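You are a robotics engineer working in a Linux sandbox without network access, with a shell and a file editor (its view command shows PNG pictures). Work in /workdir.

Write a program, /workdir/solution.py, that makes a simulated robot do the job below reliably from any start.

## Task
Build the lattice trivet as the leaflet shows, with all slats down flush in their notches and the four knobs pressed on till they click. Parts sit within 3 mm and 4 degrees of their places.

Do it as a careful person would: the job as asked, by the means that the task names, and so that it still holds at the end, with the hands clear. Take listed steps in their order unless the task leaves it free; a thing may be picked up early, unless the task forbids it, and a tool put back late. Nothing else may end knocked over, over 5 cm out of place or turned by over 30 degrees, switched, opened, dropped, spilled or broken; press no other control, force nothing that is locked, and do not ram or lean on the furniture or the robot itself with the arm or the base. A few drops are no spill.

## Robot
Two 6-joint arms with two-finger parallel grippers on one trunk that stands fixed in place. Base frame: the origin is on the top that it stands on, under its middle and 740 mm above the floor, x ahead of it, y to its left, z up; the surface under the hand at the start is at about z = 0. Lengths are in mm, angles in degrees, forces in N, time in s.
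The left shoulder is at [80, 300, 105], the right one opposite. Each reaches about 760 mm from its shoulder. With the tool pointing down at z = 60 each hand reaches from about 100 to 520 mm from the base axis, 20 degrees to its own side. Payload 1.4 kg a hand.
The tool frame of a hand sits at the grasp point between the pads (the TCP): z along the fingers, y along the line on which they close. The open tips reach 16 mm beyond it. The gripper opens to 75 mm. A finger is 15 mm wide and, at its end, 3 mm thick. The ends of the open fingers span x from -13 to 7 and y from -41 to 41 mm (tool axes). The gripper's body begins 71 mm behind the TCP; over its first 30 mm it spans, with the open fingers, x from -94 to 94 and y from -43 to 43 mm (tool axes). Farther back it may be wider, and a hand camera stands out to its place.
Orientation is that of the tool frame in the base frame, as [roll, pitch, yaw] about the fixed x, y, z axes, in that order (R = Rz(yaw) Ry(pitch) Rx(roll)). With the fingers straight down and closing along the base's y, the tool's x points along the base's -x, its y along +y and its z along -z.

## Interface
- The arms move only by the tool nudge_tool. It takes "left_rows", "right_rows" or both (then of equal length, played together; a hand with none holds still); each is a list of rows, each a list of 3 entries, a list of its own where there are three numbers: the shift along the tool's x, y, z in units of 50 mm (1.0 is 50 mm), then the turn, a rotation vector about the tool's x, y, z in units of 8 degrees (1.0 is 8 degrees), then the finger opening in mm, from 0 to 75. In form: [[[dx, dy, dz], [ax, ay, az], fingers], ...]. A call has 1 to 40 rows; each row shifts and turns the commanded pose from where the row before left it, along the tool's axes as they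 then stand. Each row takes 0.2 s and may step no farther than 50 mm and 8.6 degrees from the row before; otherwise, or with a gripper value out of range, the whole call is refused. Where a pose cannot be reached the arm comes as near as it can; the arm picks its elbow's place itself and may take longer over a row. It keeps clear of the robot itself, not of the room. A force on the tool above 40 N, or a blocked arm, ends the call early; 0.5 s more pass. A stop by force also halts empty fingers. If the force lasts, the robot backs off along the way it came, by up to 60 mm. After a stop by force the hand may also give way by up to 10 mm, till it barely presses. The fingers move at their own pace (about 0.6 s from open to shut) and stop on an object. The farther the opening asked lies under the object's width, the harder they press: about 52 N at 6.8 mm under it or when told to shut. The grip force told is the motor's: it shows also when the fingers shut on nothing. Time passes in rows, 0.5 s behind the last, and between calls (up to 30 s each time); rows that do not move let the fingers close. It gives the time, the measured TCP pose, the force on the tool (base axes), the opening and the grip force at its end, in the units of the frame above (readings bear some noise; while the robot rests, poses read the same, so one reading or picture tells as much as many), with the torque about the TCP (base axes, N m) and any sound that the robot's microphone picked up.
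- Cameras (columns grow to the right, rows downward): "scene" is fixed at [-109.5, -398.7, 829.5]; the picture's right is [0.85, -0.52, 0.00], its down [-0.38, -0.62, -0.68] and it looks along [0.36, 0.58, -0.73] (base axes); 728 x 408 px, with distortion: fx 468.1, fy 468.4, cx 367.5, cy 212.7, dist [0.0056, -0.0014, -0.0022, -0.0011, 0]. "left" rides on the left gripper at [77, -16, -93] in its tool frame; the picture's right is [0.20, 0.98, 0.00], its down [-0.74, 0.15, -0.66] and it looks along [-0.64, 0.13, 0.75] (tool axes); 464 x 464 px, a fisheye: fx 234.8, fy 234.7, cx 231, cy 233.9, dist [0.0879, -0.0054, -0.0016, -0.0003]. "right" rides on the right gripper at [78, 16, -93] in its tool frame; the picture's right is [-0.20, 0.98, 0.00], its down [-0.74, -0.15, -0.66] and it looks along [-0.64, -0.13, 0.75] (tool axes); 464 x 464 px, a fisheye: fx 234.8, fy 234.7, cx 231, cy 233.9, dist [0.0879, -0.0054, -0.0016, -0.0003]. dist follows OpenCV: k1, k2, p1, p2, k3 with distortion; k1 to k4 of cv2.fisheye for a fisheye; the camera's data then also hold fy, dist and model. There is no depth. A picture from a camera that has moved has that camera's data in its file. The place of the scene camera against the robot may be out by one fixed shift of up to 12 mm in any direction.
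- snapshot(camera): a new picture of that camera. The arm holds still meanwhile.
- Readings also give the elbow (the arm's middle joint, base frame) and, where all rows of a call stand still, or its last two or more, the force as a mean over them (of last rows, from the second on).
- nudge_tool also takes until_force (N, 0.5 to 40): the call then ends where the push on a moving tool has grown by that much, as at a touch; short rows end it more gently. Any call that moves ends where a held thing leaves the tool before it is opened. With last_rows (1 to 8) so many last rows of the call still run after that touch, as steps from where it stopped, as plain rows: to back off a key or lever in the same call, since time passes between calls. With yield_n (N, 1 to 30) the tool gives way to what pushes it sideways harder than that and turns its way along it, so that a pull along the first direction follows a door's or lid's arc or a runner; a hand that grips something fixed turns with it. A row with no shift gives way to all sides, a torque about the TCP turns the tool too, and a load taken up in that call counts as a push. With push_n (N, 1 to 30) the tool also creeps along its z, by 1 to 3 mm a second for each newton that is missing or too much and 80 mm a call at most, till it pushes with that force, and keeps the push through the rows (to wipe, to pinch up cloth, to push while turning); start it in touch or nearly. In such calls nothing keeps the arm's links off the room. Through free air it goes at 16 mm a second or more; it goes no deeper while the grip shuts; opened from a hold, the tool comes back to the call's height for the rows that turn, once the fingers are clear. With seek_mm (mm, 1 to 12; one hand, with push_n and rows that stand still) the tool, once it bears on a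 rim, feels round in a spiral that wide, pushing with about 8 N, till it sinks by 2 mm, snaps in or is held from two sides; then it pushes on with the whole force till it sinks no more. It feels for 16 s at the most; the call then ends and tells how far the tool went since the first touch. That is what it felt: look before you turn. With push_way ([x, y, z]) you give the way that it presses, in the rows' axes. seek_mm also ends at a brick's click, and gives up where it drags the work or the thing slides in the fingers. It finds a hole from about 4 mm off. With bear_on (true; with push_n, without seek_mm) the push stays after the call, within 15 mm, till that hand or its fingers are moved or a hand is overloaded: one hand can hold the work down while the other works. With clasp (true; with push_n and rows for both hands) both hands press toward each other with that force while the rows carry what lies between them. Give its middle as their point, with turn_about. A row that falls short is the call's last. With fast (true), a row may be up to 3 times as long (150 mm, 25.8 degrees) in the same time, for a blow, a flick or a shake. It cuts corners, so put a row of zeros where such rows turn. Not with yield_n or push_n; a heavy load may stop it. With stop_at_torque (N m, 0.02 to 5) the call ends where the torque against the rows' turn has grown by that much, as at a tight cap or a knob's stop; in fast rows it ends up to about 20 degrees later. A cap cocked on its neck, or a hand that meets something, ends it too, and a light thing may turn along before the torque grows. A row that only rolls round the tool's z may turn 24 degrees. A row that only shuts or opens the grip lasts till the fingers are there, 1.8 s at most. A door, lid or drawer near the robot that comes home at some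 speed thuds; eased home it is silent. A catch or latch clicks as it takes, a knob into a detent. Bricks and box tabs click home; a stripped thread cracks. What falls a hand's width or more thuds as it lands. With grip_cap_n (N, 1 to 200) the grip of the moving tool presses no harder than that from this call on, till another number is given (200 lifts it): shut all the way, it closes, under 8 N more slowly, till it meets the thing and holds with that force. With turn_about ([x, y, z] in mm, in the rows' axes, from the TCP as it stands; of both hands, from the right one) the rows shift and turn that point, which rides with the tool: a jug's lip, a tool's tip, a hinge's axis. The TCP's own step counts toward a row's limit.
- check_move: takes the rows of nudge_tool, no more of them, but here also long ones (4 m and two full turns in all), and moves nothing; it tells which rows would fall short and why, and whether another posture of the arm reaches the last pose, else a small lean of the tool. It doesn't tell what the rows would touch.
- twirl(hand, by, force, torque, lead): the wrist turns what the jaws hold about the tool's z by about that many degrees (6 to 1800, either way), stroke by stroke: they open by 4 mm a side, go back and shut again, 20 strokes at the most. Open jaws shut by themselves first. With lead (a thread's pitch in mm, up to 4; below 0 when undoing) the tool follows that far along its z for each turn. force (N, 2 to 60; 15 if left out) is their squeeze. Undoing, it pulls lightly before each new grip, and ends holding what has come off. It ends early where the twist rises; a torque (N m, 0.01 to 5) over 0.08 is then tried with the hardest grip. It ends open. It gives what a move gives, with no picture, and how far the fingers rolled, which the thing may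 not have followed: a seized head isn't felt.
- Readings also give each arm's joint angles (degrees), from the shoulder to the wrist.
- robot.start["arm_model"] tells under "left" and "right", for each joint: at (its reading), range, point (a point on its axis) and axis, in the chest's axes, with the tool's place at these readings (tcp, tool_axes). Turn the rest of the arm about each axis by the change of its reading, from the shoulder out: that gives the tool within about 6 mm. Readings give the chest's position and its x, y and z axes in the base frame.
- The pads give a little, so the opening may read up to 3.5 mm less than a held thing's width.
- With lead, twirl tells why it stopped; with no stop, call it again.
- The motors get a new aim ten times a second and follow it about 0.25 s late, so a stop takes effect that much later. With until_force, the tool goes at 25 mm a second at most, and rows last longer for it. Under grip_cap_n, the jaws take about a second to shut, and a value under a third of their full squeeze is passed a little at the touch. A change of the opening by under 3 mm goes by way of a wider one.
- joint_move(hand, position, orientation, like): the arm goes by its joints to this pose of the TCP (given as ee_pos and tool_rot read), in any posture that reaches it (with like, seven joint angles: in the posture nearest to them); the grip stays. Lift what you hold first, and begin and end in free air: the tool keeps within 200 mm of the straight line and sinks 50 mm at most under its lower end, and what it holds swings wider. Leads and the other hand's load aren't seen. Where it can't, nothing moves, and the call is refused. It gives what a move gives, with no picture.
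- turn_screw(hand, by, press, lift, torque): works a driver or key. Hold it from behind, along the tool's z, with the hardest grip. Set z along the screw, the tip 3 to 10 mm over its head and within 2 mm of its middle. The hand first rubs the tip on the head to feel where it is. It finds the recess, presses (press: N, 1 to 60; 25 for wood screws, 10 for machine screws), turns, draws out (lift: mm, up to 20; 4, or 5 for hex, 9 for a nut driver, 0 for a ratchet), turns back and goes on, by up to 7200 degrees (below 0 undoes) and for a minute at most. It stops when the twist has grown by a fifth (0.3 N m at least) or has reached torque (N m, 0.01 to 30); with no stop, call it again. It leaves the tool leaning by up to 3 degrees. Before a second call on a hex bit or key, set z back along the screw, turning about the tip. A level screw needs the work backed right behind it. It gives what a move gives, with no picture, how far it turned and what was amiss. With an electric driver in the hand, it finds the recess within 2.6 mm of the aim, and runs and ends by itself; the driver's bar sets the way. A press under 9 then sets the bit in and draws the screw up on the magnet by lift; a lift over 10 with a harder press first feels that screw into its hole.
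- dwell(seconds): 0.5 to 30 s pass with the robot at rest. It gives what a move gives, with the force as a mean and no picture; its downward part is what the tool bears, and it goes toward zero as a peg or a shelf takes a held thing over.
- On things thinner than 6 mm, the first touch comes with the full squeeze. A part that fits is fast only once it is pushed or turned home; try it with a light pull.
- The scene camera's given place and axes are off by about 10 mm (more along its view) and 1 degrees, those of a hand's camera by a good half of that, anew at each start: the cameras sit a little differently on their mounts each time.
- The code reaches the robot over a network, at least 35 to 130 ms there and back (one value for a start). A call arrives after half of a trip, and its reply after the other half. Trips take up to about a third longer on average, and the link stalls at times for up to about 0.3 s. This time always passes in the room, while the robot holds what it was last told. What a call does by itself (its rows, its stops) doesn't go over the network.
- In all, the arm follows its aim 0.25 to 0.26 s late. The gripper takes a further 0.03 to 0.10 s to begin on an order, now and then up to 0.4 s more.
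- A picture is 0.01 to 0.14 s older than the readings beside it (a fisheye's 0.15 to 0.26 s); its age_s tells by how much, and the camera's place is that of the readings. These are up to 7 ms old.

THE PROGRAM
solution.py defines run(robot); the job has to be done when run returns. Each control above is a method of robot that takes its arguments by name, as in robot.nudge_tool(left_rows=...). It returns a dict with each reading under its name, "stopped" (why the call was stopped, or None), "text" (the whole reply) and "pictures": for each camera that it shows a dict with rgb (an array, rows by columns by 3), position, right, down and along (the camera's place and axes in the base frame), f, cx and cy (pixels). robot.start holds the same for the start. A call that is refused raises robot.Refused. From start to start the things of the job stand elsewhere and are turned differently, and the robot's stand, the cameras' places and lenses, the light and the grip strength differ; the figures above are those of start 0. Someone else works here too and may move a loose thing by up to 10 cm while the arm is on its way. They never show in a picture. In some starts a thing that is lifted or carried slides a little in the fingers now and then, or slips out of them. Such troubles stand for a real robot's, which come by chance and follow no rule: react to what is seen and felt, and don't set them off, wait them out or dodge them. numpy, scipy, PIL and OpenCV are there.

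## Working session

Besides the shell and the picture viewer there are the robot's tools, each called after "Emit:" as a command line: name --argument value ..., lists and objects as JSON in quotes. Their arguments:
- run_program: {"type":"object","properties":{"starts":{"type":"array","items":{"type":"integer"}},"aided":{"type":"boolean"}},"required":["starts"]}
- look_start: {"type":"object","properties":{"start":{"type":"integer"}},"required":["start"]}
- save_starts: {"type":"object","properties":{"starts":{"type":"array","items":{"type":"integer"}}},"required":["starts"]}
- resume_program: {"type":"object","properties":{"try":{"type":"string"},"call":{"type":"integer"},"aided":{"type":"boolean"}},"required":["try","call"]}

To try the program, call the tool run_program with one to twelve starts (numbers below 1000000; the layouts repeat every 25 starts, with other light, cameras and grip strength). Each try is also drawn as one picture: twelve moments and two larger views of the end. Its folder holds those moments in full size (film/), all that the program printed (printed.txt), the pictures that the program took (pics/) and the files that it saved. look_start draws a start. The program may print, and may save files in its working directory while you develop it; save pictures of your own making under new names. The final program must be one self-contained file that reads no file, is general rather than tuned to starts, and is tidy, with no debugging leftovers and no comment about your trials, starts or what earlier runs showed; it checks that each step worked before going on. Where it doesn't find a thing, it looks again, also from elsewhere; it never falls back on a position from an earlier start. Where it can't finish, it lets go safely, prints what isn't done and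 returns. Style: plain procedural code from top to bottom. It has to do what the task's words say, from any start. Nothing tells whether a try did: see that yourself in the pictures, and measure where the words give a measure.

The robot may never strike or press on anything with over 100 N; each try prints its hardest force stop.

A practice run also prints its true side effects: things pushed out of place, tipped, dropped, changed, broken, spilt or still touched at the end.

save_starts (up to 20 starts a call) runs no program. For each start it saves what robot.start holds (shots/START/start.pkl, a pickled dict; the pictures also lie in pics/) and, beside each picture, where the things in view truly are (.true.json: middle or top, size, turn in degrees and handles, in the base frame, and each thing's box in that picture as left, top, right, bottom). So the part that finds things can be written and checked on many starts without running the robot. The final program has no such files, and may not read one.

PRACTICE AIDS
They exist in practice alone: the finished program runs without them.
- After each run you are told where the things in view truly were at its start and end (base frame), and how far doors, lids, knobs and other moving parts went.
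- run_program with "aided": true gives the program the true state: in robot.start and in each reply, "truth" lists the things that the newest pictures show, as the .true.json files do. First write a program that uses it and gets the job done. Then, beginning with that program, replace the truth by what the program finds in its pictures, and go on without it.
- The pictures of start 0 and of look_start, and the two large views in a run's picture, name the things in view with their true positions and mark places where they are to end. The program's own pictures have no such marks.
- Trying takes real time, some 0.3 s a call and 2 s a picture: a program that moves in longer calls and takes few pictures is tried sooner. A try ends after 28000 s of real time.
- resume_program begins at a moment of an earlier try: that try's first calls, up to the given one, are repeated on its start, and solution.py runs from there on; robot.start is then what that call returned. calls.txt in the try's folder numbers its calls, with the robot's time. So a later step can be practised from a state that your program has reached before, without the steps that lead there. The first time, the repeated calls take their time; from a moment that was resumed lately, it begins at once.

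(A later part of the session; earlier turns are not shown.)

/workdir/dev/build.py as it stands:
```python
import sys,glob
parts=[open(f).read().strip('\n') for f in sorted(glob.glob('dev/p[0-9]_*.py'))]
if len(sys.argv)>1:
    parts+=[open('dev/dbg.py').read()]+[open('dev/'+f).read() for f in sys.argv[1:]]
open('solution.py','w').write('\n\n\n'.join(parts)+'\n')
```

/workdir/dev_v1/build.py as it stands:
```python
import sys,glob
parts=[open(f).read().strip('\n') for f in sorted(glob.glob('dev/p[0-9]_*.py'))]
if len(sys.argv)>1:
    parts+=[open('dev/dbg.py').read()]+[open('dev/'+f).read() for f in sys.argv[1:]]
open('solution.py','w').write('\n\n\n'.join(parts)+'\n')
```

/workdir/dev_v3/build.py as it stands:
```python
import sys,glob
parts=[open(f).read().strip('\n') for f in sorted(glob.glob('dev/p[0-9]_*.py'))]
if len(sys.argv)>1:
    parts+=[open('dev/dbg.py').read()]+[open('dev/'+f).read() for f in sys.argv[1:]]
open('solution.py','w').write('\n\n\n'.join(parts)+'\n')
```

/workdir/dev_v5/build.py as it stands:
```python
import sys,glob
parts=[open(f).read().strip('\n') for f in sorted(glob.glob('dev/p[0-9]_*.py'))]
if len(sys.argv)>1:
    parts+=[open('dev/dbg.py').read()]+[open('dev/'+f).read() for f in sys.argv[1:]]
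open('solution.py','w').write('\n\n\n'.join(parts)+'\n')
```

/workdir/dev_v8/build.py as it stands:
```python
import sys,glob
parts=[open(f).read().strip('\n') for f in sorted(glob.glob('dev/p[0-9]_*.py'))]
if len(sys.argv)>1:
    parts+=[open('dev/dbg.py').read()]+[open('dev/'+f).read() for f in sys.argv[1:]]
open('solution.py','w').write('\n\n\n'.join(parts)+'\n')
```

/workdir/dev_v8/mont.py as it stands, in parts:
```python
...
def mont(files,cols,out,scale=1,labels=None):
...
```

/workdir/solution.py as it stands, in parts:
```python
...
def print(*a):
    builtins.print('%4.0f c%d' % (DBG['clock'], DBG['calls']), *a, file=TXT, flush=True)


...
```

```bash
cd /workdir; for d in runs/025_start*; do echo == $d; grep -h "part: \|STOP\|Error\|TROUBLE\|KNOWN\|STAGE\|HANDED\|MEET\|BUILT\|SEEN\|fingers right" $d/log.txt | cut -c1-170 | sed 's/  */ /g' | grep -v "SEEN.*(0, " | head -24; done
```

```text
== runs/025_start247
 53 c31 KNOWN left [-0.01 0.19 -0.86 2.32 0.06 -3.1 -0.43 -0.62 0.27] cam [ 6.38 -2.92 3.24 0.12 0.5 -0.3 ] frame (335,203,49) leaflet (478,134,-43) cpu 27.4
 53 c31 STAGE red 180
 108 c51 KNOWN right [ 0.68 -0.11 -0.9 0.27 2.8 2.17 -0.54 0.1 0.29] cam [ 4.07 6.33 5.01 0.39 -0.13 0.4 ] frame (335,203,49) leaflet (478,134,-43) cpu 18.7
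 151 c62 MEET [247.25 -49.65 235.93] [ 0.03 -1. 0.04] [145.08 -74.28 290.48] [ 0.1 0.99 -0.1 ]
 170 c68 fingers right 11.2
 181 c72 HANDED to right 11.2
 181 c72 MEET [352.13 -44.68 201.42] [ 0.98 0.18 -0.1 ] [347.72 116.36 206.38] [ 0.9 -0.43 -0.11]
 203 c79 fingers right 50.3
 216 c83 HANDED to left 11.1
 244 c93 STAGED (274,409,57)
 251 c96 SEEN red (180, '(276,415,57)', np.float64(0.3)) [0, 90, 180, 270]
 258 c99 SEEN red (180, '(276,414,57)', np.float64(0.4)) [0, 90, 180, 270]
 266 c101 SEEN red (180, '(277,414,57)', np.float64(0.4)) [180]
 274 c105 MEET [286.53 -56.59 215.9 ] [-0.04 -1. 0.07] [145.08 -74.28 290.48] [ 0.1 0.99 -0.1 ]
 295 c111 fingers right 11.4
 306 c115 HANDED to right 11.4
 306 c115 MEET [352.13 -44.68 201.42] [ 0.98 0.18 -0.1 ] [347.72 116.36 206.38] [ 0.9 -0.43 -0.11]
 328 c122 fingers right 50.1
 341 c126 HANDED to left 11.4
 433 c165 BUILT red
== runs/025_start248
 52 c31 KNOWN left [ 0.04 0.3 -0.95 0.71 0.33 2.46 -0.35 0.05 -0.06] cam [ 4.18 0.04 4.31 0.03 0.12 -0.56] frame (328,194,40) leaflet (500,44,-36) cpu 27.2
 52 c31 STAGE pale 90
 104 c51 KNOWN right [-0.29 -0.3 -0.9 -0.17 -0.66 -0.62 -0.59 -0.51 0.29] cam [ 6.97 -2.17 2.46 -0.05 0.22 0.38] frame (328,194,40) leaflet (500,44,-36) cpu 17.3
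 145 c62 MEET [235.9 67.98 181.7 ] [ 0.09 -0.89 -0.45] [275.59 7.05 275.48] [ 0.8 0.33 -0.5 ]
 162 c68 fingers right 19.2
 174 c72 HANDED to right 19.2
 179 c75 MEET [377.48 24.05 123.14] [ 0.41 0.6 -0.69] [302.32 166.37 141.14] [ 0.69 -0.02 -0.72]
 197 c82 fingers right 50.4
 205 c85 HANDED to left 19.1
 228 c95 STAGED (337,-42,-111)
 234 c98 SEEN pale (90, '(335,-42,67)', np.float64(0.5)) [0, 90, 180, 270]
 242 c101 SEEN pale (90, '(336,-41,67)', np.float64(1.1)) [0, 90, 180, 270]
 249 c103 SEEN pale (270, '(336,-41,-113)', np.float64(0.4)) [90, 270]
 257 c107 MEET [375.11 -43.14 144.55] [ 0.74 -0.67 -0.06] [ 287.48 -186.06 142.14] [ 0.27 0.44 -0.86]
 273 c113 fingers right 10.9
 284 c117 HANDED to right 10.9
 304 c126 fingers right 28.2
 370 c156 BUILT pale
== runs/025_start255
 52 c31 KNOWN left [ 0.07 0.79 -0.73 2.43 -0.69 -1.86 -0.04 -0.17 0.72] cam [-1.96 -0.54 9.96 -0.41 -0.45 -0.35] frame (274,128,-82) leaflet (436,120,-2) cpu 26.0
 52 c31 STAGE pale 90
 104 c51 KNOWN right [-0.17 0.19 -0.78 -1.72 1.96 1.46 -0.3 -0.06 -0.66] cam [-3.36 2.98 12.49 -0.26 0.05 0.6 ] frame (274,128,-82) leaflet (436,120,-2) cpu 18.2
 140 c58 take TROUBLE the pale part has gone
== runs/025_start258
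 53 c31 KNOWN left [-0.04 0.1 -0.78 -3.74 -1.46 -2.69 -0.26 0.55 0.1 ] cam [13.15 -5.48 -8.75 0.04 -0.26 -0.56] frame (273,177,83) leaflet (478,250,2) cpu 27.3
 53 c31 STAGE pale 90
 106 c51 KNOWN right [-0.44 1.49 -0.81 1.56 1.55 -8.05 0.09 0.23 -0.74] cam [-1.41 6.91 0.93 0.25 -0.2 0.31] frame (273,177,83) leaflet (478,250,2) cpu 16.6
 147 c62 MEET [236.9 67.11 184.5 ] [ 0.1 -0.9 -0.43] [275.59 7.05 275.48] [ 0.8 0.33 -0.5 ]
 165 c68 fingers right 19.3
 177 c72 HANDED to right 19.3
 186 c75 MEET [ 389.87 -138.17 185.36] [ 0.57 0.59 -0.58] [335.89 12.02 212.96] [ 0.75 -0.06 -0.66]
 215 c83 fingers right 50.1
 223 c86 HANDED to left 19.1
 241 c93 STAGED (429,60,-93)
 248 c96 SEEN pale (90, '(427,64,88)', np.float64(-0.4)) [0, 90, 180, 270]
 256 c99 SEEN pale (90, '(428,66,87)', np.float64(-1.0)) [0, 90, 180, 270]
 264 c101 SEEN pale (270, '(429,64,-92)', np.float64(-1.8)) [90, 270]
 272 c105 MEET [311.81 114.69 237.06] [ 0.88 -0.18 -0.45] [268.15 -13.55 141.63] [-0.22 0.67 -0.71]
 289 c111 fingers right 11.4
 300 c115 HANDED to right 11.4
 304 c118 MEET [ 369.29 -206.33 133.73] [ 0.93 0.26 -0.27] [370.06 -71.69 220.74] [ 0.85 -0.16 -0.5 ]
 325 c125 fingers right 49.7
 333 c128 HANDED to left 11.4
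 405 c160 BUILT pale
== runs/025_start263
 53 c31 KNOWN left [ 0.12 0.2 -0.69 -0.05 2.26 -2.48 -0.16 0.09 -0.05] cam [10.58 2.26 0.6 -0.52 -0.3 -0.28] frame (339,199,53) leaflet (440,-60,-42) cpu 26.7
 53 c31 STAGE red 180
 102 c48 KNOWN right [ 0.72 0.44 -0.1 2.86 2.01 0.74 -0.33 0.11 -0.06] cam [ 0.7 -0.9 5.25 -0.17 -0.13 0.54] frame (339,199,53) leaflet (440,-60,-42) cpu 12.8
 139 c59 MEET [323.59 47.4 252.26] [ 0.16 -0.99 0.04] [211.42 5.11 245.68] [-0.07 1. -0.03]
 159 c65 fingers right 11.5
 171 c69 HANDED to right 11.5
 171 c69 MEET [341.55 -97.57 192.03] [ 0.86 0.17 -0.49] [342.33 66.8 214.69] [ 0.75 -0.41 -0.51]
 192 c76 fingers right 50.3
 200 c79 HANDED to left 11.3
 230 c89 STAGED (295,452,3)
 237 c92 SEEN red (180, '(304,455,2)', np.float64(-0.6)) [0, 90, 180, 270]
 245 c95 SEEN red (180, '(305,457,2)', np.float64(-2.1)) [0, 90, 180, 270]
 252 c97 SEEN red (180, '(306,456,2)', np.float64(-0.1)) [180]
 260 c101 MEET [345.11 20.09 249.48] [ 0.02 -1. 0.07] [182.54 -13.29 219.31] [ 0.09 0.99 -0.05]
 280 c107 fingers right 11.5
 291 c111 HANDED to right 11.5
 291 c111 MEET [341.83 -98.27 191.77] [ 0.84 0.26 -0.47] [342.33 66.8 214.69] [ 0.75 -0.41 -0.51]
 312 c118 fingers right 50.3
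 320 c121 HANDED to left 11.5
 368 c141 red part: the frame has been moved
 440 c173 BUILT red
== runs/025_start269
 51 c31 KNOWN left [-0.05 0.01 -1.16 -4.8 -0.49 0.43 -0.44 0.38 -0.11] cam [-2.03 -0.71 11.59 0. 0.19 -0.52] frame (297,172,85) leaflet (498,144,-1) cpu 26.3
 51 c31 STAGE long 180
 102 c51 KNOWN right [-0.56 1.29 -1.57 2.38 1.34 -3. -0.05 0.18 -0.37] cam [ 3.29 2.39 -1.82 -0.22 -0.01 0.51] frame (297,172,85) leaflet (498,144,-1) cpu 17.3
 144 c62 MEET [178.72 71.33 232.61] [ 0.3 -0.95 -0.05] [271.14 80.04 313.76] [-0.18 0.97 0.15]
 163 c68 fingers right 11.2
 173 c72 HANDED to right 11.2
 191 c78 fingers right 28.2
 194 c79 STAGED (143,-9,105)
 208 c84 SEEN long (180, '(144,-13,104)', np.float64(2.5)) [0, 90, 180, 270]
 217 c87 SEEN long None [0, 90, 180, 270]
 217 c87 SEEN long None [0, 90, 180, 270]
 229 c90 SEEN long (180, '(145,-14,105)', np.float64(2.2)) [0, 90, 180, 270]
 237 c93 SEEN long (180, '(145,-16,105)', np.float64(0.1)) [0, 90, 180, 270]
 246 c95 SEEN long (180, '(144,-17,-76)', np.float64(0.0)) [180]
 253 c99 MEET [304.36 -58.42 206.56] [-0.05 -1. 0.08] [122.9 -74.31 302.02] [ 0.1 0.99 -0.1 ]
 275 c105 fingers right 11.0
 285 c109 HANDED to right 11.0
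 285 c109 MEET [415.08 -31.13 243.27] [ 0.62 0.16 -0.77] [297.89 106.86 138.86] [ 0.8 -0.07 -0.59]
 305 c116 fingers right 50.0
 312 c119 HANDED to left 11.2
 389 c154 BUILT long
```

```bash
cd /workdir; python3 dev/build.py; wc solution.py; tail -5 solution.py; grep -n "DBG\|practice" solution.py; cp -r dev dev_v9
```

```text
 1794 11292 85307 solution.py
    for arm in (cell['left'], cell['right']):
        with suppress(Trouble, robot.Refused):
            withdraw(cell, arm)
    left = [kind for kind, _ in JOBS[len(cell['built']):]]
    print('Not done: ' + ', '.join('%d %s' % (left.count(kind), kind) for kind in COUNT if kind in left) if left else 'The trivet is built.')
```

Emit:
run_program --starts '[1000,1001,1002,1003,1004,1005,1006,1007,1008,1009,1010,1011]'

```text
start 1000: the program ran to its end; ended at 948 s after 451 calls; force stops 0; side effects: none; picture: runs/026_start1000/film.png
truly, at the start (base frame, mm): trivet frame middle [246.0, 233.0, 18.0], turned -95.0 degrees; long slat middle [111.0, 503.0, 10.0], turned -90.0 degrees; long slat middle [175.0, 542.0, 10.0], turned -104.0 degrees; long slat middle [259.0, 546.0, 10.0], turned -80.0 degrees; long slat middle [313.0, 512.0, 10.0], turned -90.0 degrees; short slat middle [238.0, -76.0, 10.0], turned -3.0 degrees; short slat middle [272.0, 66.0, 10.0], turned 6.0 degrees; short slat middle [272.0, 12.0, 10.0], turned -1.0 degrees; short slat middle [272.0, -138.0, 10.0], turned -4.0 degrees; short slat middle [258.0, -28.0, 10.0], turned -5.0 degrees; corner knob middle [435.0, 531.0, 11.0], turned 125.0 degrees; corner knob middle [434.0, 429.0, 11.0], turned 57.0 degrees; corner knob middle [359.0, 482.0, 11.0], turned 67.0 degrees; corner knob middle [349.0, 429.0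, 11.0], turned 111.0 degrees; tall glass middle [618.0, -279.0, 75.0], turned -70.0 degrees; art brush middle [627.0, -261.0, 125.0], turned 25.0 degrees
truly, at the end (base frame, mm): trivet frame middle [247.0, 233.0, 18.0], turned -95.0 degrees; long slat middle [264.0, 231.0, 18.0], turned 85.0 degrees; long slat middle [300.0, 228.0, 18.0], turned 85.0 degrees; long slat middle [192.0, 237.0, 18.0], turned -95.0 degrees; long slat middle [228.0, 235.0, 18.0], turned 85.0 degrees; short slat middle [253.0, 309.0, 18.0], turned -5.0 degrees; short slat middle [243.0, 195.0, 18.0], turned -5.0 degrees; short slat middle [240.0, 157.0, 18.0], turned -5.0 degrees; short slat middle [250.0, 271.0, 18.0], turned -5.0 degrees; short slat middle [247.0, 233.0, 18.0], turned -5.0 degrees; corner knob middle [146.0, 127.0, 39.0], turned 124.0 degrees; corner knob middle [328.0, 112.0, 39.0], turned 2.0 degrees; corner knob middle [347.0, 339.0, 39.0], turned 44.0 degrees; corner knob middle [165.0, 354.0, 39.0], turned 147.0 degrees
long part: the part is not in the fingers as it should be
The trivet is built.

start 1001: the program ran to its end; ended at 940 s after 464 calls; force stops 0; side effects: none; picture: runs/026_start1001/film.png
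truly, at the start (base frame, mm): trivet frame middle [322.0, 195.0, 18.0], turned -137.0 degrees; long slat middle [394.0, 498.0, 10.0], turned -157.0 degrees; long slat middle [508.0, 470.0, 10.0], turned -126.0 degrees; long slat middle [530.0, 378.0, 10.0], turned -132.0 degrees; long slat middle [600.0, 384.0, 10.0], turned -131.0 degrees; short slat middle [108.0, 6.0, 10.0], turned -43.0 degrees; short slat middle [219.0, 68.0, 10.0], turned -48.0 degrees; short slat middle [208.0, 34.0, 10.0], turned -45.0 degrees; short slat middle [170.0, -158.0, 10.0], turned -40.0 degrees; short slat middle [214.0, -39.0, 10.0], turned -52.0 degrees; corner knob middle [712.0, 337.0, 11.0], turned 34.0 degrees; corner knob middle [613.0, 330.0, 11.0], turned 47.0 degrees; corner knob middle [583.0, 291.0, 11.0], turned 44.0 degrees; corner knob middle [548.0, 235.0, 11.0], turned 52.0 degrees; art brush middle [258.0, -416.0, 125.0], turned -20.0 degrees; art brush middle [261.0, -429.0, 126.0], turned -17.0 degrees
truly, at the end (base frame, mm): trivet frame middle [322.0, 195.0, 18.0], turned -137.0 degrees; long slat middle [358.0, 155.0, 18.0], turned -137.0 degrees; long slat middle [333.0, 182.0, 18.0], turned -137.0 degrees; long slat middle [309.0, 208.0, 18.0], turned -137.0 degrees; long slat middle [285.0, 235.0, 18.0], turned -137.0 degrees; short slat middle [377.0, 247.0, 18.0], turned -47.0 degrees; short slat middle [293.0, 170.0, 18.0], turned -47.0 degrees; short slat middle [321.0, 195.0, 18.0], turned -47.0 degrees; short slat middle [350.0, 221.0, 18.0], turned -47.0 degrees; short slat middle [265.0, 144.0, 18.0], turned -47.0 degrees; corner knob middle [176.0, 185.0, 39.0], turned 37.0 degrees; corner knob middle [299.0, 51.0, 39.0], turned -41.0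 degrees; corner knob middle [467.0, 205.0, 39.0], turned 14.0 degrees; corner knob middle [344.0, 339.0, 39.0], turned -179.0 degrees; art brush middle [258.0, -416.0, 125.0], turned -20.0 degrees; art brush middle [261.0, -429.0, 126.0], turned -17.0 degrees
The trivet is built.

start 1002: the program ran to its end; ended at 964 s after 499 calls; force stops 0; side effects: none; picture: runs/026_start1002/film.png
truly, at the start (base frame, mm): trivet frame middle [344.0, 180.0, 18.0], turned -132.0 degrees; long slat middle [398.0, 487.0, 10.0], turned -134.0 degrees; long slat middle [481.0, 457.0, 10.0], turned -121.0 degrees; long slat middle [521.0, 406.0, 10.0], turned -137.0 degrees; long slat middle [583.0, 384.0, 10.0], turned -137.0 degrees; short slat middle [140.0, -15.0, 10.0], turned -39.0 degrees; short slat middle [243.0, 56.0, 10.0], turned -43.0 degrees; short slat middle [212.0, 16.0, 10.0], turned -41.0 degrees; short slat middle [129.0, -105.0, 10.0], turned -60.0 degrees; short slat middle [177.0, 3.0, 10.0], turned -45.0 degrees; corner knob middle [683.0, 353.0, 11.0], turned 28.0 degrees; corner knob middle [672.0, 302.0, 11.0], turned 52.0 degrees; corner knob middle [612.0, 300.0, 11.0], turned 62.0 degrees; corner knob middle [528.0, 231.0, 11.0], turned 35.0 degrees; art brush middle [258.0, -416.0, 125.0], turned -20.0 degrees; art brush middle [261.0, -429.0, 126.0], turned -17.0 degrees
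truly, at the end (base frame, mm): trivet frame middle [342.0, 181.0, 18.0], turned -132.0 degrees; long slat middle [382.0, 145.0, 18.0], turned -132.0 degrees; long slat middle [356.0, 169.0, 18.0], turned -132.0 degrees; long slat middle [329.0, 193.0, 18.0], turned -132.0 degrees; long slat middle [302.0, 217.0, 18.0], turned -132.0 degrees; short slat middle [393.0, 238.0, 18.0], turned -42.0 degrees; short slat middle [317.0, 153.0, 18.0], turned -42.0 degrees; short slat middle [291.0, 125.0, 18.0], turned -42.0 degrees; short slat middle [367.0, 210.0, 18.0], turned -42.0 degrees; short slat middle [342.0, 181.0, 18.0], turned -42.0 degrees; corner knob middle [334.0, 35.0, 39.0], turned -40.0 degrees; corner knob middle [199.0, 157.0, 39.0], turned 93.0 degrees; corner knob middle [486.0, 205.0, 39.0], turned 67.0 degrees; corner knob middle [351.0, 327.0, 39.0], turned 46.0 degrees; art brush middle [258.0, -416.0, 125.0], turned -20.0 degrees; art brush middle [261.0, -429.0, 126.0], turned -17.0 degrees
The trivet is built.

start 1003: the program ran to its end; ended at 822 s after 393 calls; force stops 0; side effects: none; picture: runs/026_start1003/film.png
truly, at the start (base frame, mm): trivet frame middle [235.0, 223.0, 18.0], turned -87.0 degrees; long slat middle [140.0, 540.0, 10.0], turned -66.0 degrees; long slat middle [230.0, 521.0, 10.0], turned -85.0 degrees; long slat middle [278.0, 521.0, 10.0], turned -87.0 degrees; long slat middle [407.0, 467.0, 10.0], turned -86.0 degrees; short slat middle [241.0, -68.0, 10.0], turned 8.0 degrees; short slat middle [266.0, 54.0, 10.0], turned 1.0 degrees; short slat middle [256.0, 10.0, 10.0], turned 0.0 degrees; short slat middle [153.0, -129.0, 10.0], turned -1.0 degrees; short slat middle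 [280.0, -23.0, 10.0], turned -1.0 degrees; corner knob middle [449.0, 514.0, 11.0], turned 80.0 degrees; corner knob middle [332.0, 520.0, 11.0], turned 90.0 degrees; corner knob middle [454.0, 460.0, 11.0], turned 120.0 degrees; corner knob middle [359.0, 454.0, 11.0], turned 107.0 degrees; tall glass middle [618.0, -279.0, 75.0], turned -70.0 degrees; art brush middle [627.0, -261.0, 125.0], turned 25.0 degrees
truly, at the end (base frame, mm): trivet frame middle [236.0, 224.0, 18.0], turned -87.0 degrees; long slat middle [290.0, 226.0, 18.0], turned 93.0 degrees; long slat middle [182.0, 221.0, 18.0], turned 93.0 degrees; long slat middle [218.0, 223.0, 18.0], turned 93.0 degrees; long slat middle [254.0, 224.0, 18.0], turned 93.0 degrees; short slat middle [240.0, 147.0, 18.0], turned 3.0 degrees; short slat middle [234.0, 261.0, 18.0], turned 3.0 degrees; short slat middle [232.0, 299.0, 18.0], turned 3.0 degrees; short slat middle [238.0, 186.0, 18.0], turned -177.0 degrees; short slat middle [236.0, 223.0, 18.0], turned 3.0 degrees; corner knob middle [322.0, 342.0, 39.0], turned -45.0 degrees; corner knob middle [140.0, 333.0, 39.0], turned -125.0 degrees
long part: the long part has gone
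long part: no long part is in sight and within reach
The trivet is built.

start 1004: the program ran to its end; ended at 1259 s after 641 calls; force stops 0; side effects: none; picture: runs/026_start1004/film.png
truly, at the start (base frame, mm): trivet frame middle [375.0, 175.0, 18.0], turned -137.0 degrees; long slat middle [381.0, 410.0, 10.0], turned -149.0 degrees; long slat middle [517.0, 452.0, 10.0], turned -131.0 degrees; long slat middle [530.0, 410.0, 10.0], turned -134.0 degrees; long slat middle [601.0, 403.0, 10.0], turned -138.0 degrees; short slat middle [70.0, 54.0, 10.0], turned -51.0 degrees; short slat middle [262.0, 47.0, 10.0], turned -48.0 degrees; short slat middle [220.0, 17.0, 10.0], turned -39.0 degrees; short slat middle [209.0, -154.0, 10.0], turned -12.0 degrees; short slat middle [177.0, 3.0, 10.0], turned -45.0 degrees; corner knob middle [636.0, 367.0, 11.0], turned 22.0 degrees; corner knob middle [685.0, 253.0, 11.0], turned 48.0 degrees; corner knob middle [578.0, 308.0, 11.0], turned 41.0 degrees; corner knob middle [485.0, 299.0, 11.0], turned 26.0 degrees; art brush middle [258.0, -416.0, 125.0], turned -20.0 degrees; art brush middle [261.0, -429.0, 126.0], turned -17.0 degrees
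truly, at the end (base frame, mm): trivet frame middle [374.0, 176.0, 18.0], turned -137.0 degrees; long slat middle [411.0, 137.0, 18.0], turned -137.0 degrees; long slat middle [386.0, 163.0, 18.0], turned -137.0 degrees; long slat middle [362.0, 190.0, 18.0], turned -137.0 degrees; long slat middle [337.0, 216.0, 18.0], turned -137.0 degrees; short slat middle [430.0, 228.0, 18.0], turned -47.0 degrees; short slat middle [346.0, 151.0, 18.0], turned -47.0 degrees; short slat middle [318.0, 125.0, 18.0], turned -47.0 degrees; short slat middle [402.0, 202.0, 18.0], turned 133.0 degrees; short slat middle [374.0, 176.0, 18.0], turned -47.0 degrees; corner knob middle [352.0, 32.0, 39.0], turned -22.0 degrees; corner knob middle [229.0, 166.0, 39.0], turned -99.0 degrees; corner knob middle [396.0, 321.0, 39.0], turned -4.0 degrees; corner knob middle [519.0, 187.0, 39.0], turned 15.0 degrees; art brush middle [258.0, -416.0, 125.0], turned -20.0 degrees; art brush middle [261.0, -429.0, 126.0], turned -17.0 degrees
long part: the long slat does not go into its notches
The trivet is built.

start 1005: the program ran to its end; ended at 854 s after 412 calls; force stops 0; side effects: none; picture: runs/026_start1005/film.png
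truly, at the start (base frame, mm): trivet frame middle [283.0, 131.0, 18.0], turned -81.0 degrees; long slat middle [146.0, 410.0, 10.0], turned -96.0 degrees; long slat middle [196.0, 429.0, 10.0], turned -86.0 degrees; long slat middle [270.0, 439.0, 10.0], turned -96.0 degrees; long slat middle [328.0, 423.0, 10.0], turned -89.0 degrees; short slat middle [269.0, -165.0, 10.0], turned 0.0 degrees; short slat middle [252.0, -40.0, 10.0], turned -5.0 degrees; short slat middle [270.0, -86.0, 10.0], turned 2.0 degrees; short slat middle [350.0, -249.0, 10.0], turned 1.0 degrees; short slat middle [230.0, -127.0, 10.0], turned 1.0 degrees; corner knob middle [469.0, 444.0, 11.0], turned 99.0 degrees; corner knob middle [431.0, 409.0, 11.0], turned 92.0 degrees; corner knob middle [366.0, 367.0, 11.0], turned 76.0 degrees; corner knob middle [366.0, 304.0, 11.0], turned 98.0 degrees; art brush middle [627.0, -361.0, 125.0], turned 25.0 degrees; tall glass middle [618.0, -379.0, 75.0], turned -70.0 degrees
truly, at the end (base frame, mm): trivet frame middle [283.0, 131.0, 18.0], turned -82.0 degrees; long slat middle [337.0, 139.0, 18.0], turned 98.0 degrees; long slat middle [230.0, 123.0, 18.0], turned 98.0 degrees; long slat middle [266.0, 128.0, 18.0], turned 98.0 degrees; long slat middle [301.0, 134.0, 18.0], turned 98.0 degrees; short slat middle [295.0, 55.0, 18.0], turned 8.0 degrees; short slat middle [278.0, 168.0, 18.0], turned 8.0 degrees; short slat middle [272.0, 206.0, 18.0], turned 8.0 degrees; short slat middle [289.0, 93.0, 18.0], turned -172.0 degrees; short slat middle [284.0, 131.0, 18.0], turned 8.0 degrees; corner knob middle [357.0, 257.0, 39.0], turned 12.0 degrees; corner knob middle [177.0, 230.0, 39.0], turned 75.0 degrees; corner knob middle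 [390.0, 32.0, 39.0], turned -34.0 degrees; leaflet middle [540.0, 119.0, 133.0], turned -92.0 degrees
The trivet is built.

start 1006: the program ran to its end; ended at 853 s after 407 calls; force stops 0; side effects: none; picture: runs/026_start1006/film.png
truly, at the start (base frame, mm): trivet frame middle [289.0, 221.0, 18.0], turned -84.0 degrees; long slat middle [107.0, 492.0, 10.0], turned -74.0 degrees; long slat middle [214.0, 512.0, 10.0], turned -85.0 degrees; long slat middle [271.0, 521.0, 10.0], turned -94.0 degrees; long slat middle [327.0, 529.0, 10.0], turned -88.0 degrees; short slat middle [239.0, -77.0, 10.0], turned -3.0 degrees; short slat middle [286.0, 52.0, 10.0], turned -1.0 degrees; short slat middle [283.0, 11.0, 10.0], turned 3.0 degrees; short slat middle [300.0, -160.0, 10.0], turned -16.0 degrees; short slat middle [260.0, -36.0, 10.0], turned 1.0 degrees; corner knob middle [442.0, 543.0, 11.0], turned 76.0 degrees; corner knob middle [429.0, 387.0, 11.0], turned 56.0 degrees; corner knob middle [402.0, 466.0, 11.0], turned 59.0 degrees; corner knob middle [433.0, 298.0, 11.0], turned 120.0 degrees; tall glass middle [618.0, -279.0, 75.0], turned -70.0 degrees
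truly, at the end (base frame, mm): trivet frame middle [289.0, 221.0, 18.0], turned -84.0 degrees; long slat middle [343.0, 226.0, 18.0], turned 96.0 degrees; long slat middle [235.0, 215.0, 18.0], turned 96.0 degrees; long slat middle [271.0, 219.0, 18.0], turned 96.0 degrees; long slat middle [307.0, 223.0, 18.0], turned 96.0 degrees; short slat middle [297.0, 145.0, 18.0], turned 6.0 degrees; short slat middle [285.0, 259.0, 18.0], turned 6.0 degrees; short slat middle [282.0, 296.0, 18.0], turned 6.0 degrees; short slat middle [293.0, 183.0, 18.0], turned 6.0 degrees; short slat middle [289.0, 221.0, 18.0], turned 6.0 degrees; corner knob middle [210.0, 98.0, 39.0], turned -9.0 degrees; corner knob middle [188.0, 325.0, 39.0], turned 2.0 degrees; corner knob middle [391.0, 116.0, 39.0], turned 6.0 degrees; corner knob middle [369.0, 343.0, 39.0], turned 44.0 degrees; leaflet middle [568.0, 250.0, 133.0], turned -90.0 degrees
The trivet is built.

start 1007: the program ran to its end; ended at 795 s after 372 calls; force stops 0; side effects: none; picture: runs/026_start1007/film.png
truly, at the start (base frame, mm): trivet frame middle [242.0, 227.0, 18.0], turned -80.0 degrees; long slat middle [72.0, 507.0, 10.0], turned -84.0 degrees; long slat middle [196.0, 507.0, 10.0], turned -108.0 degrees; long slat middle [278.0, 522.0, 10.0], turned -90.0 degrees; long slat middle [324.0, 517.0, 10.0], turned -88.0 degrees; short slat middle [281.0, -63.0, 10.0], turned -3.0 degrees; short slat middle [286.0, 60.0, 10.0], turned 2.0 degrees; short slat middle [286.0, 7.0, 10.0], turned 1.0 degrees; short slat middle [243.0, -157.0, 10.0], turned 35.0 degrees; short slat middle [273.0, -23.0, 10.0], turned 0.0 degrees; corner knob middle [373.0, 580.0, 11.0], turned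 88.0 degrees; corner knob middle [366.0, 537.0, 11.0], turned 95.0 degrees; corner knob middle [368.0, 451.0, 11.0], turned 85.0 degrees; corner knob middle [367.0, 395.0, 11.0], turned 90.0 degrees; tall glass middle [618.0, -279.0, 75.0], turned -70.0 degrees; art brush middle [627.0, -261.0, 125.0], turned 25.0 degrees
truly, at the end (base frame, mm): trivet frame middle [242.0, 227.0, 18.0], turned -80.0 degrees; long slat middle [295.0, 236.0, 18.0], turned 100.0 degrees; long slat middle [188.0, 218.0, 18.0], turned 100.0 degrees; long slat middle [224.0, 223.0, 18.0], turned 100.0 degrees; long slat middle [259.0, 230.0, 18.0], turned 100.0 degrees; short slat middle [254.0, 152.0, 18.0], turned 10.0 degrees; short slat middle [235.0, 264.0, 18.0], turned 9.0 degrees; short slat middle [229.0, 302.0, 18.0], turned 10.0 degrees; short slat middle [248.0, 189.0, 18.0], turned 10.0 degrees; short slat middle [242.0, 227.0, 18.0], turned 10.0 degrees; corner knob middle [350.0, 129.0, 39.0], turned -46.0 degrees; corner knob middle [133.0, 324.0, 39.0], turned -16.0 degrees; corner knob middle [313.0, 354.0, 39.0], turned 12.0 degrees; corner knob middle [171.0, 99.0, 39.0], turned -62.0 degrees; leaflet middle [505.0, 344.0, 133.0], turned -88.0 degrees
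The trivet is built.

start 1008: the program ran to its end; ended at 1036 s after 514 calls; force stops 0; side effects: none; picture: runs/026_start1008/film.png
truly, at the start (base frame, mm): trivet frame middle [254.0, 177.0, 18.0], turned -96.0 degrees; long slat middle [177.0, 462.0, 10.0], turned -99.0 degrees; long slat middle [237.0, 465.0, 10.0], turned -89.0 degrees; long slat middle [280.0, 475.0, 10.0], turned -87.0 degrees; long slat middle [326.0, 471.0, 10.0], turned -88.0 degrees; short slat middle [276.0, -112.0, 10.0], turned -6.0 degrees; short slat middle [208.0, 12.0, 10.0], turned -4.0 degrees; short slat middle [264.0, -30.0, 10.0], turned -3.0 degrees; short slat middle [265.0, -194.0, 10.0], turned -4.0 degrees; short slat middle [273.0, -73.0, 10.0], turned 0.0 degrees; corner knob middle [380.0, 504.0, 11.0], turned 86.0 degrees; corner knob middle [415.0, 380.0, 11.0], turned 114.0 degrees; corner knob middle [390.0, 424.0, 11.0], turned 90.0 degrees; corner knob middle [409.0, 311.0, 11.0], turned 125.0 degrees; art brush middle [627.0, -311.0, 125.0], turned 25.0 degrees; tall glass middle [618.0, -329.0, 75.0], turned -70.0 degrees
truly, at the end (base frame, mm): trivet frame middle [255.0, 178.0, 18.0], turned -96.0 degrees; long slat middle [238.0, 180.0, 18.0], turned 84.0 degrees; long slat middle [309.0, 172.0, 18.0], turned 84.0 degrees; long slat middle [202.0, 183.0, 18.0], turned 84.0 degrees; long slat middle [273.0, 176.0, 18.0], turned 84.0 degrees; short slat middle [264.0, 253.0, 18.0], turned -6.0 degrees; short slat middle [251.0, 140.0, 18.0], turned -6.0 degrees; short slat middle [247.0, 102.0, 18.0], turned -6.0 degrees; short slat middle [259.0, 215.0, 18.0], turned 174.0 degrees; short slat middle [255.0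, 178.0, 18.0], turned -6.0 degrees; corner knob middle [333.0, 54.0, 39.0], turned 13.0 degrees; corner knob middle [153.0, 74.0, 39.0], turned -37.0 degrees; corner knob middle [177.0, 301.0, 39.0], turned 66.0 degrees; corner knob middle [358.0, 281.0, 39.0], turned 43.0 degrees; leaflet middle [557.0, 255.0, 133.0], turned -88.0 degrees
long part: the long part has gone
The trivet is built.

start 1009: the program ran to its end; ended at 1019 s after 484 calls; force stops 0; side effects: none; picture: runs/026_start1009/film.png
truly, at the start (base frame, mm): trivet frame middle [249.0, 136.0, 18.0], turned -85.0 degrees; long slat middle [171.0, 410.0, 10.0], turned -83.0 degrees; long slat middle [234.0, 461.0, 10.0], turned -88.0 degrees; long slat middle [277.0, 428.0, 10.0], turned -92.0 degrees; long slat middle [313.0, 412.0, 10.0], turned -90.0 degrees; short slat middle [292.0, -159.0, 10.0], turned -1.0 degrees; short slat middle [265.0, -35.0, 10.0], turned 9.0 degrees; short slat middle [259.0, -87.0, 10.0], turned 2.0 degrees; short slat middle [217.0, -231.0, 10.0], turned -22.0 degrees; short slat middle [273.0, -123.0, 10.0], turned 0.0 degrees; corner knob middle [378.0, 491.0, 11.0], turned 86.0 degrees; corner knob middle [477.0, 309.0, 11.0], turned 127.0 degrees; corner knob middle [376.0, 386.0, 11.0], turned 69.0 degrees; corner knob middle [354.0, 322.0, 11.0], turned 105.0 degrees; art brush middle [627.0, -361.0, 125.0], turned 25.0 degrees; tall glass middle [618.0, -379.0, 75.0], turned -70.0 degrees
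truly, at the end (base frame, mm): trivet frame middle [250.0, 136.0, 18.0], turned -85.0 degrees; long slat middle [303.0, 141.0, 18.0], turned 95.0 degrees; long slat middle [196.0, 131.0, 18.0], turned 95.0 degrees; long slat middle [232.0, 134.0, 18.0], turned 95.0 degrees; long slat middle [267.0, 138.0, 18.0], turned 95.0 degrees; short slat middle [257.0, 60.0, 18.0], turned 5.0 degrees; short slat middle [246.0, 174.0, 18.0], turned 5.0 degrees; short slat middle [243.0, 212.0, 18.0], turned 5.0 degrees; short slat middle [253.0, 98.0, 18.0], turned -175.0 degrees; short slat middle [250.0, 136.0, 18.0], turned 5.0 degrees; corner knob middle [149.0, 241.0, 39.0], turned 127.0 degrees; corner knob middle [330.0, 258.0, 39.0], turned 42.0 degrees; corner knob middle [351.0, 31.0, 39.0], turned -2.0 degrees
The trivet is built.

start 1010: the program ran to its end; ended at 967 s after 471 calls; force stops 0; side effects: none; picture: runs/026_start1010/film.png
truly, at the start (base frame, mm): trivet frame middle [235.0, 132.0, 18.0], turned -80.0 degrees; long slat middle [151.0, 432.0, 10.0], turned -91.0 degrees; long slat middle [217.0, 448.0, 10.0], turned -84.0 degrees; long slat middle [264.0, 429.0, 10.0], turned -87.0 degrees; long slat middle [307.0, 441.0, 10.0], turned -93.0 degrees; short slat middle [385.0, -178.0, 10.0], turned -3.0 degrees; short slat middle [225.0, -37.0, 10.0], turned -3.0 degrees; short slat middle [265.0, -79.0, 10.0], turned 3.0 degrees; short slat middle [300.0, -224.0, 10.0], turned 0.0 degrees; short slat middle [309.0, -125.0, 10.0], turned -2.0 degrees; corner knob middle [352.0, 495.0, 11.0], turned 119.0 degrees; corner knob middle [355.0, 410.0, 11.0], turned 106.0 degrees; corner knob middle [363.0, 355.0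, 11.0], turned 90.0 degrees; corner knob middle [351.0, 313.0, 11.0], turned 87.0 degrees; art brush middle [627.0, -361.0, 125.0], turned 25.0 degrees; tall glass middle [618.0, -379.0, 75.0], turned -70.0 degrees
truly, at the end (base frame, mm): trivet frame middle [234.0, 132.0, 18.0], turned -81.0 degrees; long slat middle [288.0, 141.0, 18.0], turned 99.0 degrees; long slat middle [181.0, 123.0, 18.0], turned 99.0 degrees; long slat middle [217.0, 129.0, 18.0], turned 99.0 degrees; long slat middle [252.0, 135.0, 18.0], turned 99.0 degrees; short slat middle [247.0, 57.0, 18.0], turned 9.0 degrees; short slat middle [228.0, 169.0, 18.0], turned 9.0 degrees; short slat middle [222.0, 207.0, 18.0], turned 9.0 degrees; short slat middle [241.0, 95.0, 18.0], turned 9.0 degrees; short slat middle [234.0, 132.0, 18.0], turned 9.0 degrees; corner knob middle [343.0, 34.0, 39.0], turned 7.0 degrees; corner knob middle [163.0, 5.0, 39.0], turned -11.0 degrees; corner knob middle [306.0, 259.0, 39.0], turned -21.0 degrees; corner knob middle [126.0, 230.0, 39.0], turned 137.0 degrees; leaflet middle [533.0, 200.0, 133.0], turned -78.0 degrees
The trivet is built.

start 1011: the program ran to its end; ended at 824 s after 414 calls; force stops 0; side effects: none; picture: runs/026_start1011/film.png
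truly, at the start (base frame, mm): trivet frame middle [249.0, 230.0, 18.0], turned -87.0 degrees; long slat middle [94.0, 516.0, 10.0], turned -103.0 degrees; long slat middle [183.0, 506.0, 10.0], turned -105.0 degrees; long slat middle [265.0, 525.0, 10.0], turned -95.0 degrees; long slat middle [317.0, 509.0, 10.0], turned -92.0 degrees; short slat middle [314.0, -60.0, 10.0], turned -4.0 degrees; short slat middle [266.0, 66.0, 10.0], turned 1.0 degrees; short slat middle [218.0, 22.0, 10.0], turned 6.0 degrees; short slat middle [185.0, -139.0, 10.0], turned 24.0 degrees; short slat middle [273.0, -23.0, 10.0], turned 0.0 degrees; corner knob middle [423.0, 571.0, 11.0], turned 60.0 degrees; corner knob middle [442.0, 497.0, 11.0], turned 95.0 degrees; corner knob middle [359.0, 450.0, 11.0], turned 64.0 degrees; corner knob middle [368.0, 405.0, 11.0], turned 88.0 degrees; tall glass middle [618.0, -279.0, 75.0], turned -70.0 degrees; art brush middle [627.0, -261.0, 125.0], turned 25.0 degrees
truly, at the end (base frame, mm): trivet frame middle [249.0, 230.0, 18.0], turned -87.0 degrees; long slat middle [195.0, 227.0, 18.0], turned 93.0 degrees; long slat middle [303.0, 233.0, 18.0], turned 93.0 degrees; long slat middle [267.0, 231.0, 18.0], turned 93.0 degrees; long slat middle [231.0, 229.0, 18.0], turned 93.0 degrees; short slat middle [249.0, 230.0, 18.0], turned 3.0 degrees; short slat middle [251.0, 192.0, 18.0], turned 3.0 degrees; short slat middle [244.0, 306.0, 18.0], turned 3.0 degrees; short slat middle [246.0, 267.0, 18.0], turned 3.0 degrees; short slat middle [253.0, 154.0, 18.0], turned 3.0 degrees; corner knob middle [165.0, 111.0, 39.0], turned -31.0 degrees; corner knob middle [346.0, 121.0, 39.0], turned 45.0 degrees; corner knob middle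 [333.0, 349.0, 39.0], turned 48.0 degrees; leaflet middle [537.0, 217.0, 133.0], turned -97.0 degrees
pale part: the pale part has gone
The trivet is built.
```

```bash
cd /workdir; cp solution.py sol_clean_026.py; ls runs/026_start1003 runs/026_start1003/film; python3 -c "
import cv2
print(cv2.imread('runs/026_start1003/film.png').shape)
import glob
for f in sorted(glob.glob('runs/026_start1003/film/*'))[-3:]: print(f, cv2.imread(f).shape)"
```

```text
runs/026_start1003:
calls.txt
film
film.png
pics
printed.txt
solution.py

runs/026_start1003/film:
00_0s.png
01_27s.png
02_76s.png
03_108s.png
04_142s.png
05_186s.png
06_253s.png
07_322s.png
08_405s.png
09_507s.png
10_669s.png
11_822s.png
(1000, 1280, 3)
runs/026_start1003/film/09_507s.png (400, 640, 3)
runs/026_start1003/film/10_669s.png (400, 640, 3)
runs/026_start1003/film/11_822s.png (400, 640, 3)
```

View /workdir/runs/026_start1003/film.png

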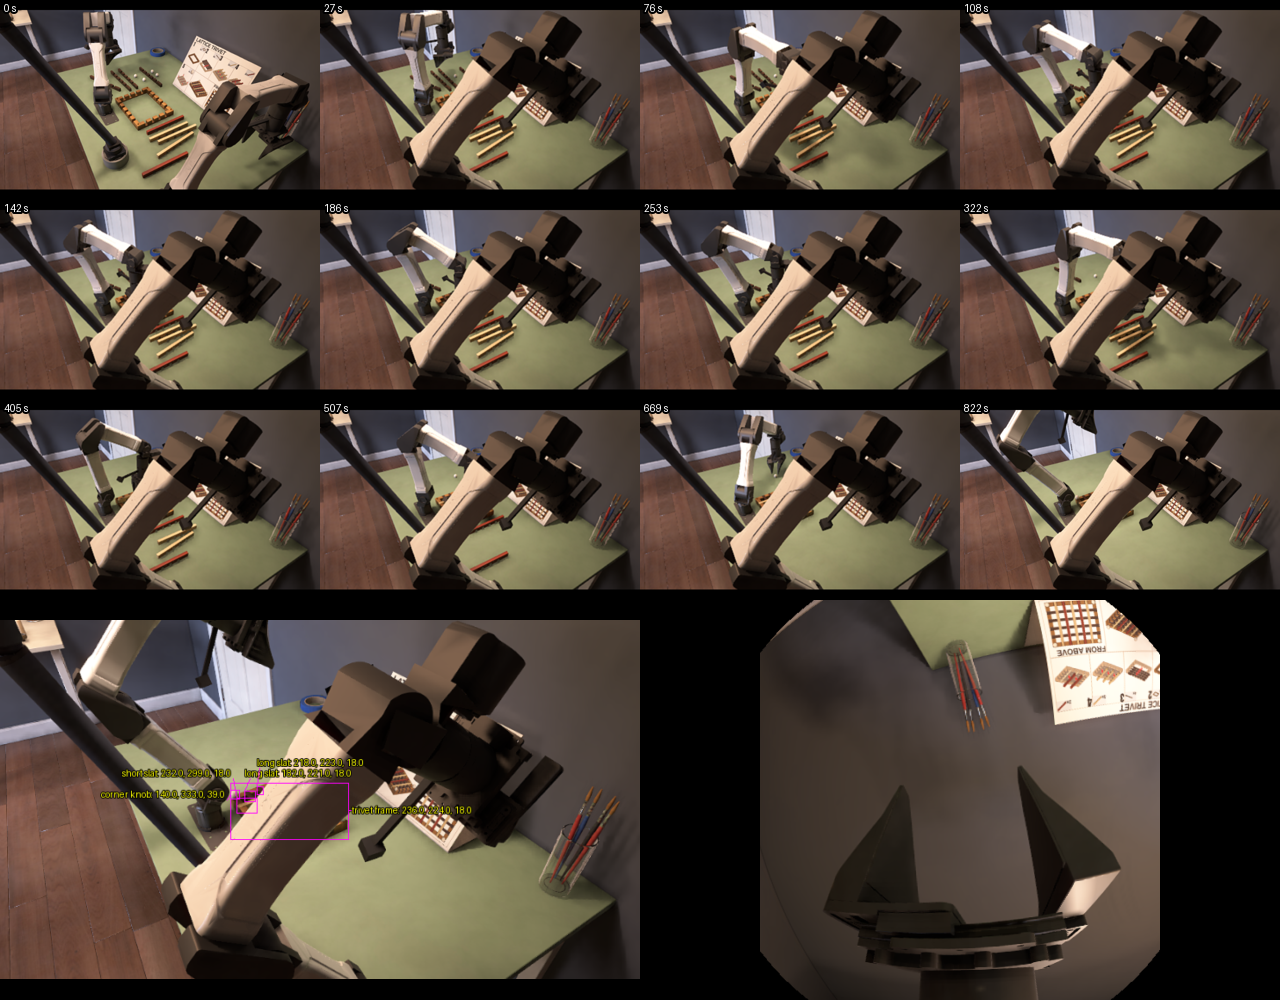

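```bash
cd /workdir; ls runs/026_start1003/pics | wc -l; ls runs/026_start1003/pics | tail -6; tail -12 runs/026_start1003/calls.txt | cut -c1-220; for d in runs/026_start*; do echo $d $(grep -ci "snap'\|click\|heard" $d/calls.txt); done; cat dev/mont.py
```

```text
248
430_left.json
430_left.png
432_left.json
432_left.png
437_left.json
437_left.png
382 799.5 s snapshot
383 803.3 s nudge_tool
384 803.4 s snapshot
385 807.4 s nudge_tool
386 807.5 s snapshot
387 810.9 s nudge_tool
388 812.9 s nudge_tool
389 814.3 s nudge_tool
390 817.0 s nudge_tool
391 817.1 s snapshot
392 817.6 s check_move
393 821.9 s nudge_tool
runs/026_start1000 0
runs/026_start1001 0
runs/026_start1002 0
runs/026_start1003 0
runs/026_start1004 0
runs/026_start1005 0
runs/026_start1006 0
runs/026_start1007 0
runs/026_start1008 0
runs/026_start1009 0
runs/026_start1010 0
runs/026_start1011 0
import cv2,sys,numpy as np
def mont(files,cols,out,scale=1,labels=None):
    ims=[cv2.imread(f) if isinstance(f,str) else f for f in files]
    ims=[cv2.resize(i,None,fx=scale,fy=scale,interpolation=cv2.INTER_CUBIC if scale>1 else cv2.INTER_AREA) for i in ims]
    h=max(i.shape[0] for i in ims);w=max(i.shape[1] for i in ims)
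    rows=(len(ims)+cols-1)//cols
    M=np.zeros((rows*h,cols*w,3),np.uint8)
    for k,i in enumerate(ims):
        i=i.copy()
        if labels: cv2.putText(i,str(labels[k]),(4,16),0,0.55,(0,255,255),2)
        M[k//cols*h:k//cols*h+i.shape[0],k%cols*w:k%cols*w+i.shape[1]]=i
    cv2.imwrite(out,M)
if __name__=='__main__':
    mont(sys.argv[4:],int(sys.argv[2]),sys.argv[1],float(sys.argv[3]),[f.split('/')[-1][:14] for f in sys.argv[4:]])
```

```bash
cd /workdir; cat > dev/ends.py <<'EOF'
import sys,glob; sys.path.insert(0,'dev')
from mont import mont
ds=sorted(glob.glob('runs/%s_start*'%sys.argv[1]))
fs=[sorted(glob.glob(d+'/pics/*_left.png'),key=lambda f:int(f.split('/')[-1].split('_')[0]))[-1] for d in ds]
mont(fs,4,'dev/a.png',float(sys.argv[2]) if len(sys.argv)>2 else .9,[d.split('start')[1] for d in ds])
EOF
python3 dev/ends.py 026
```

```text
(no output)
```

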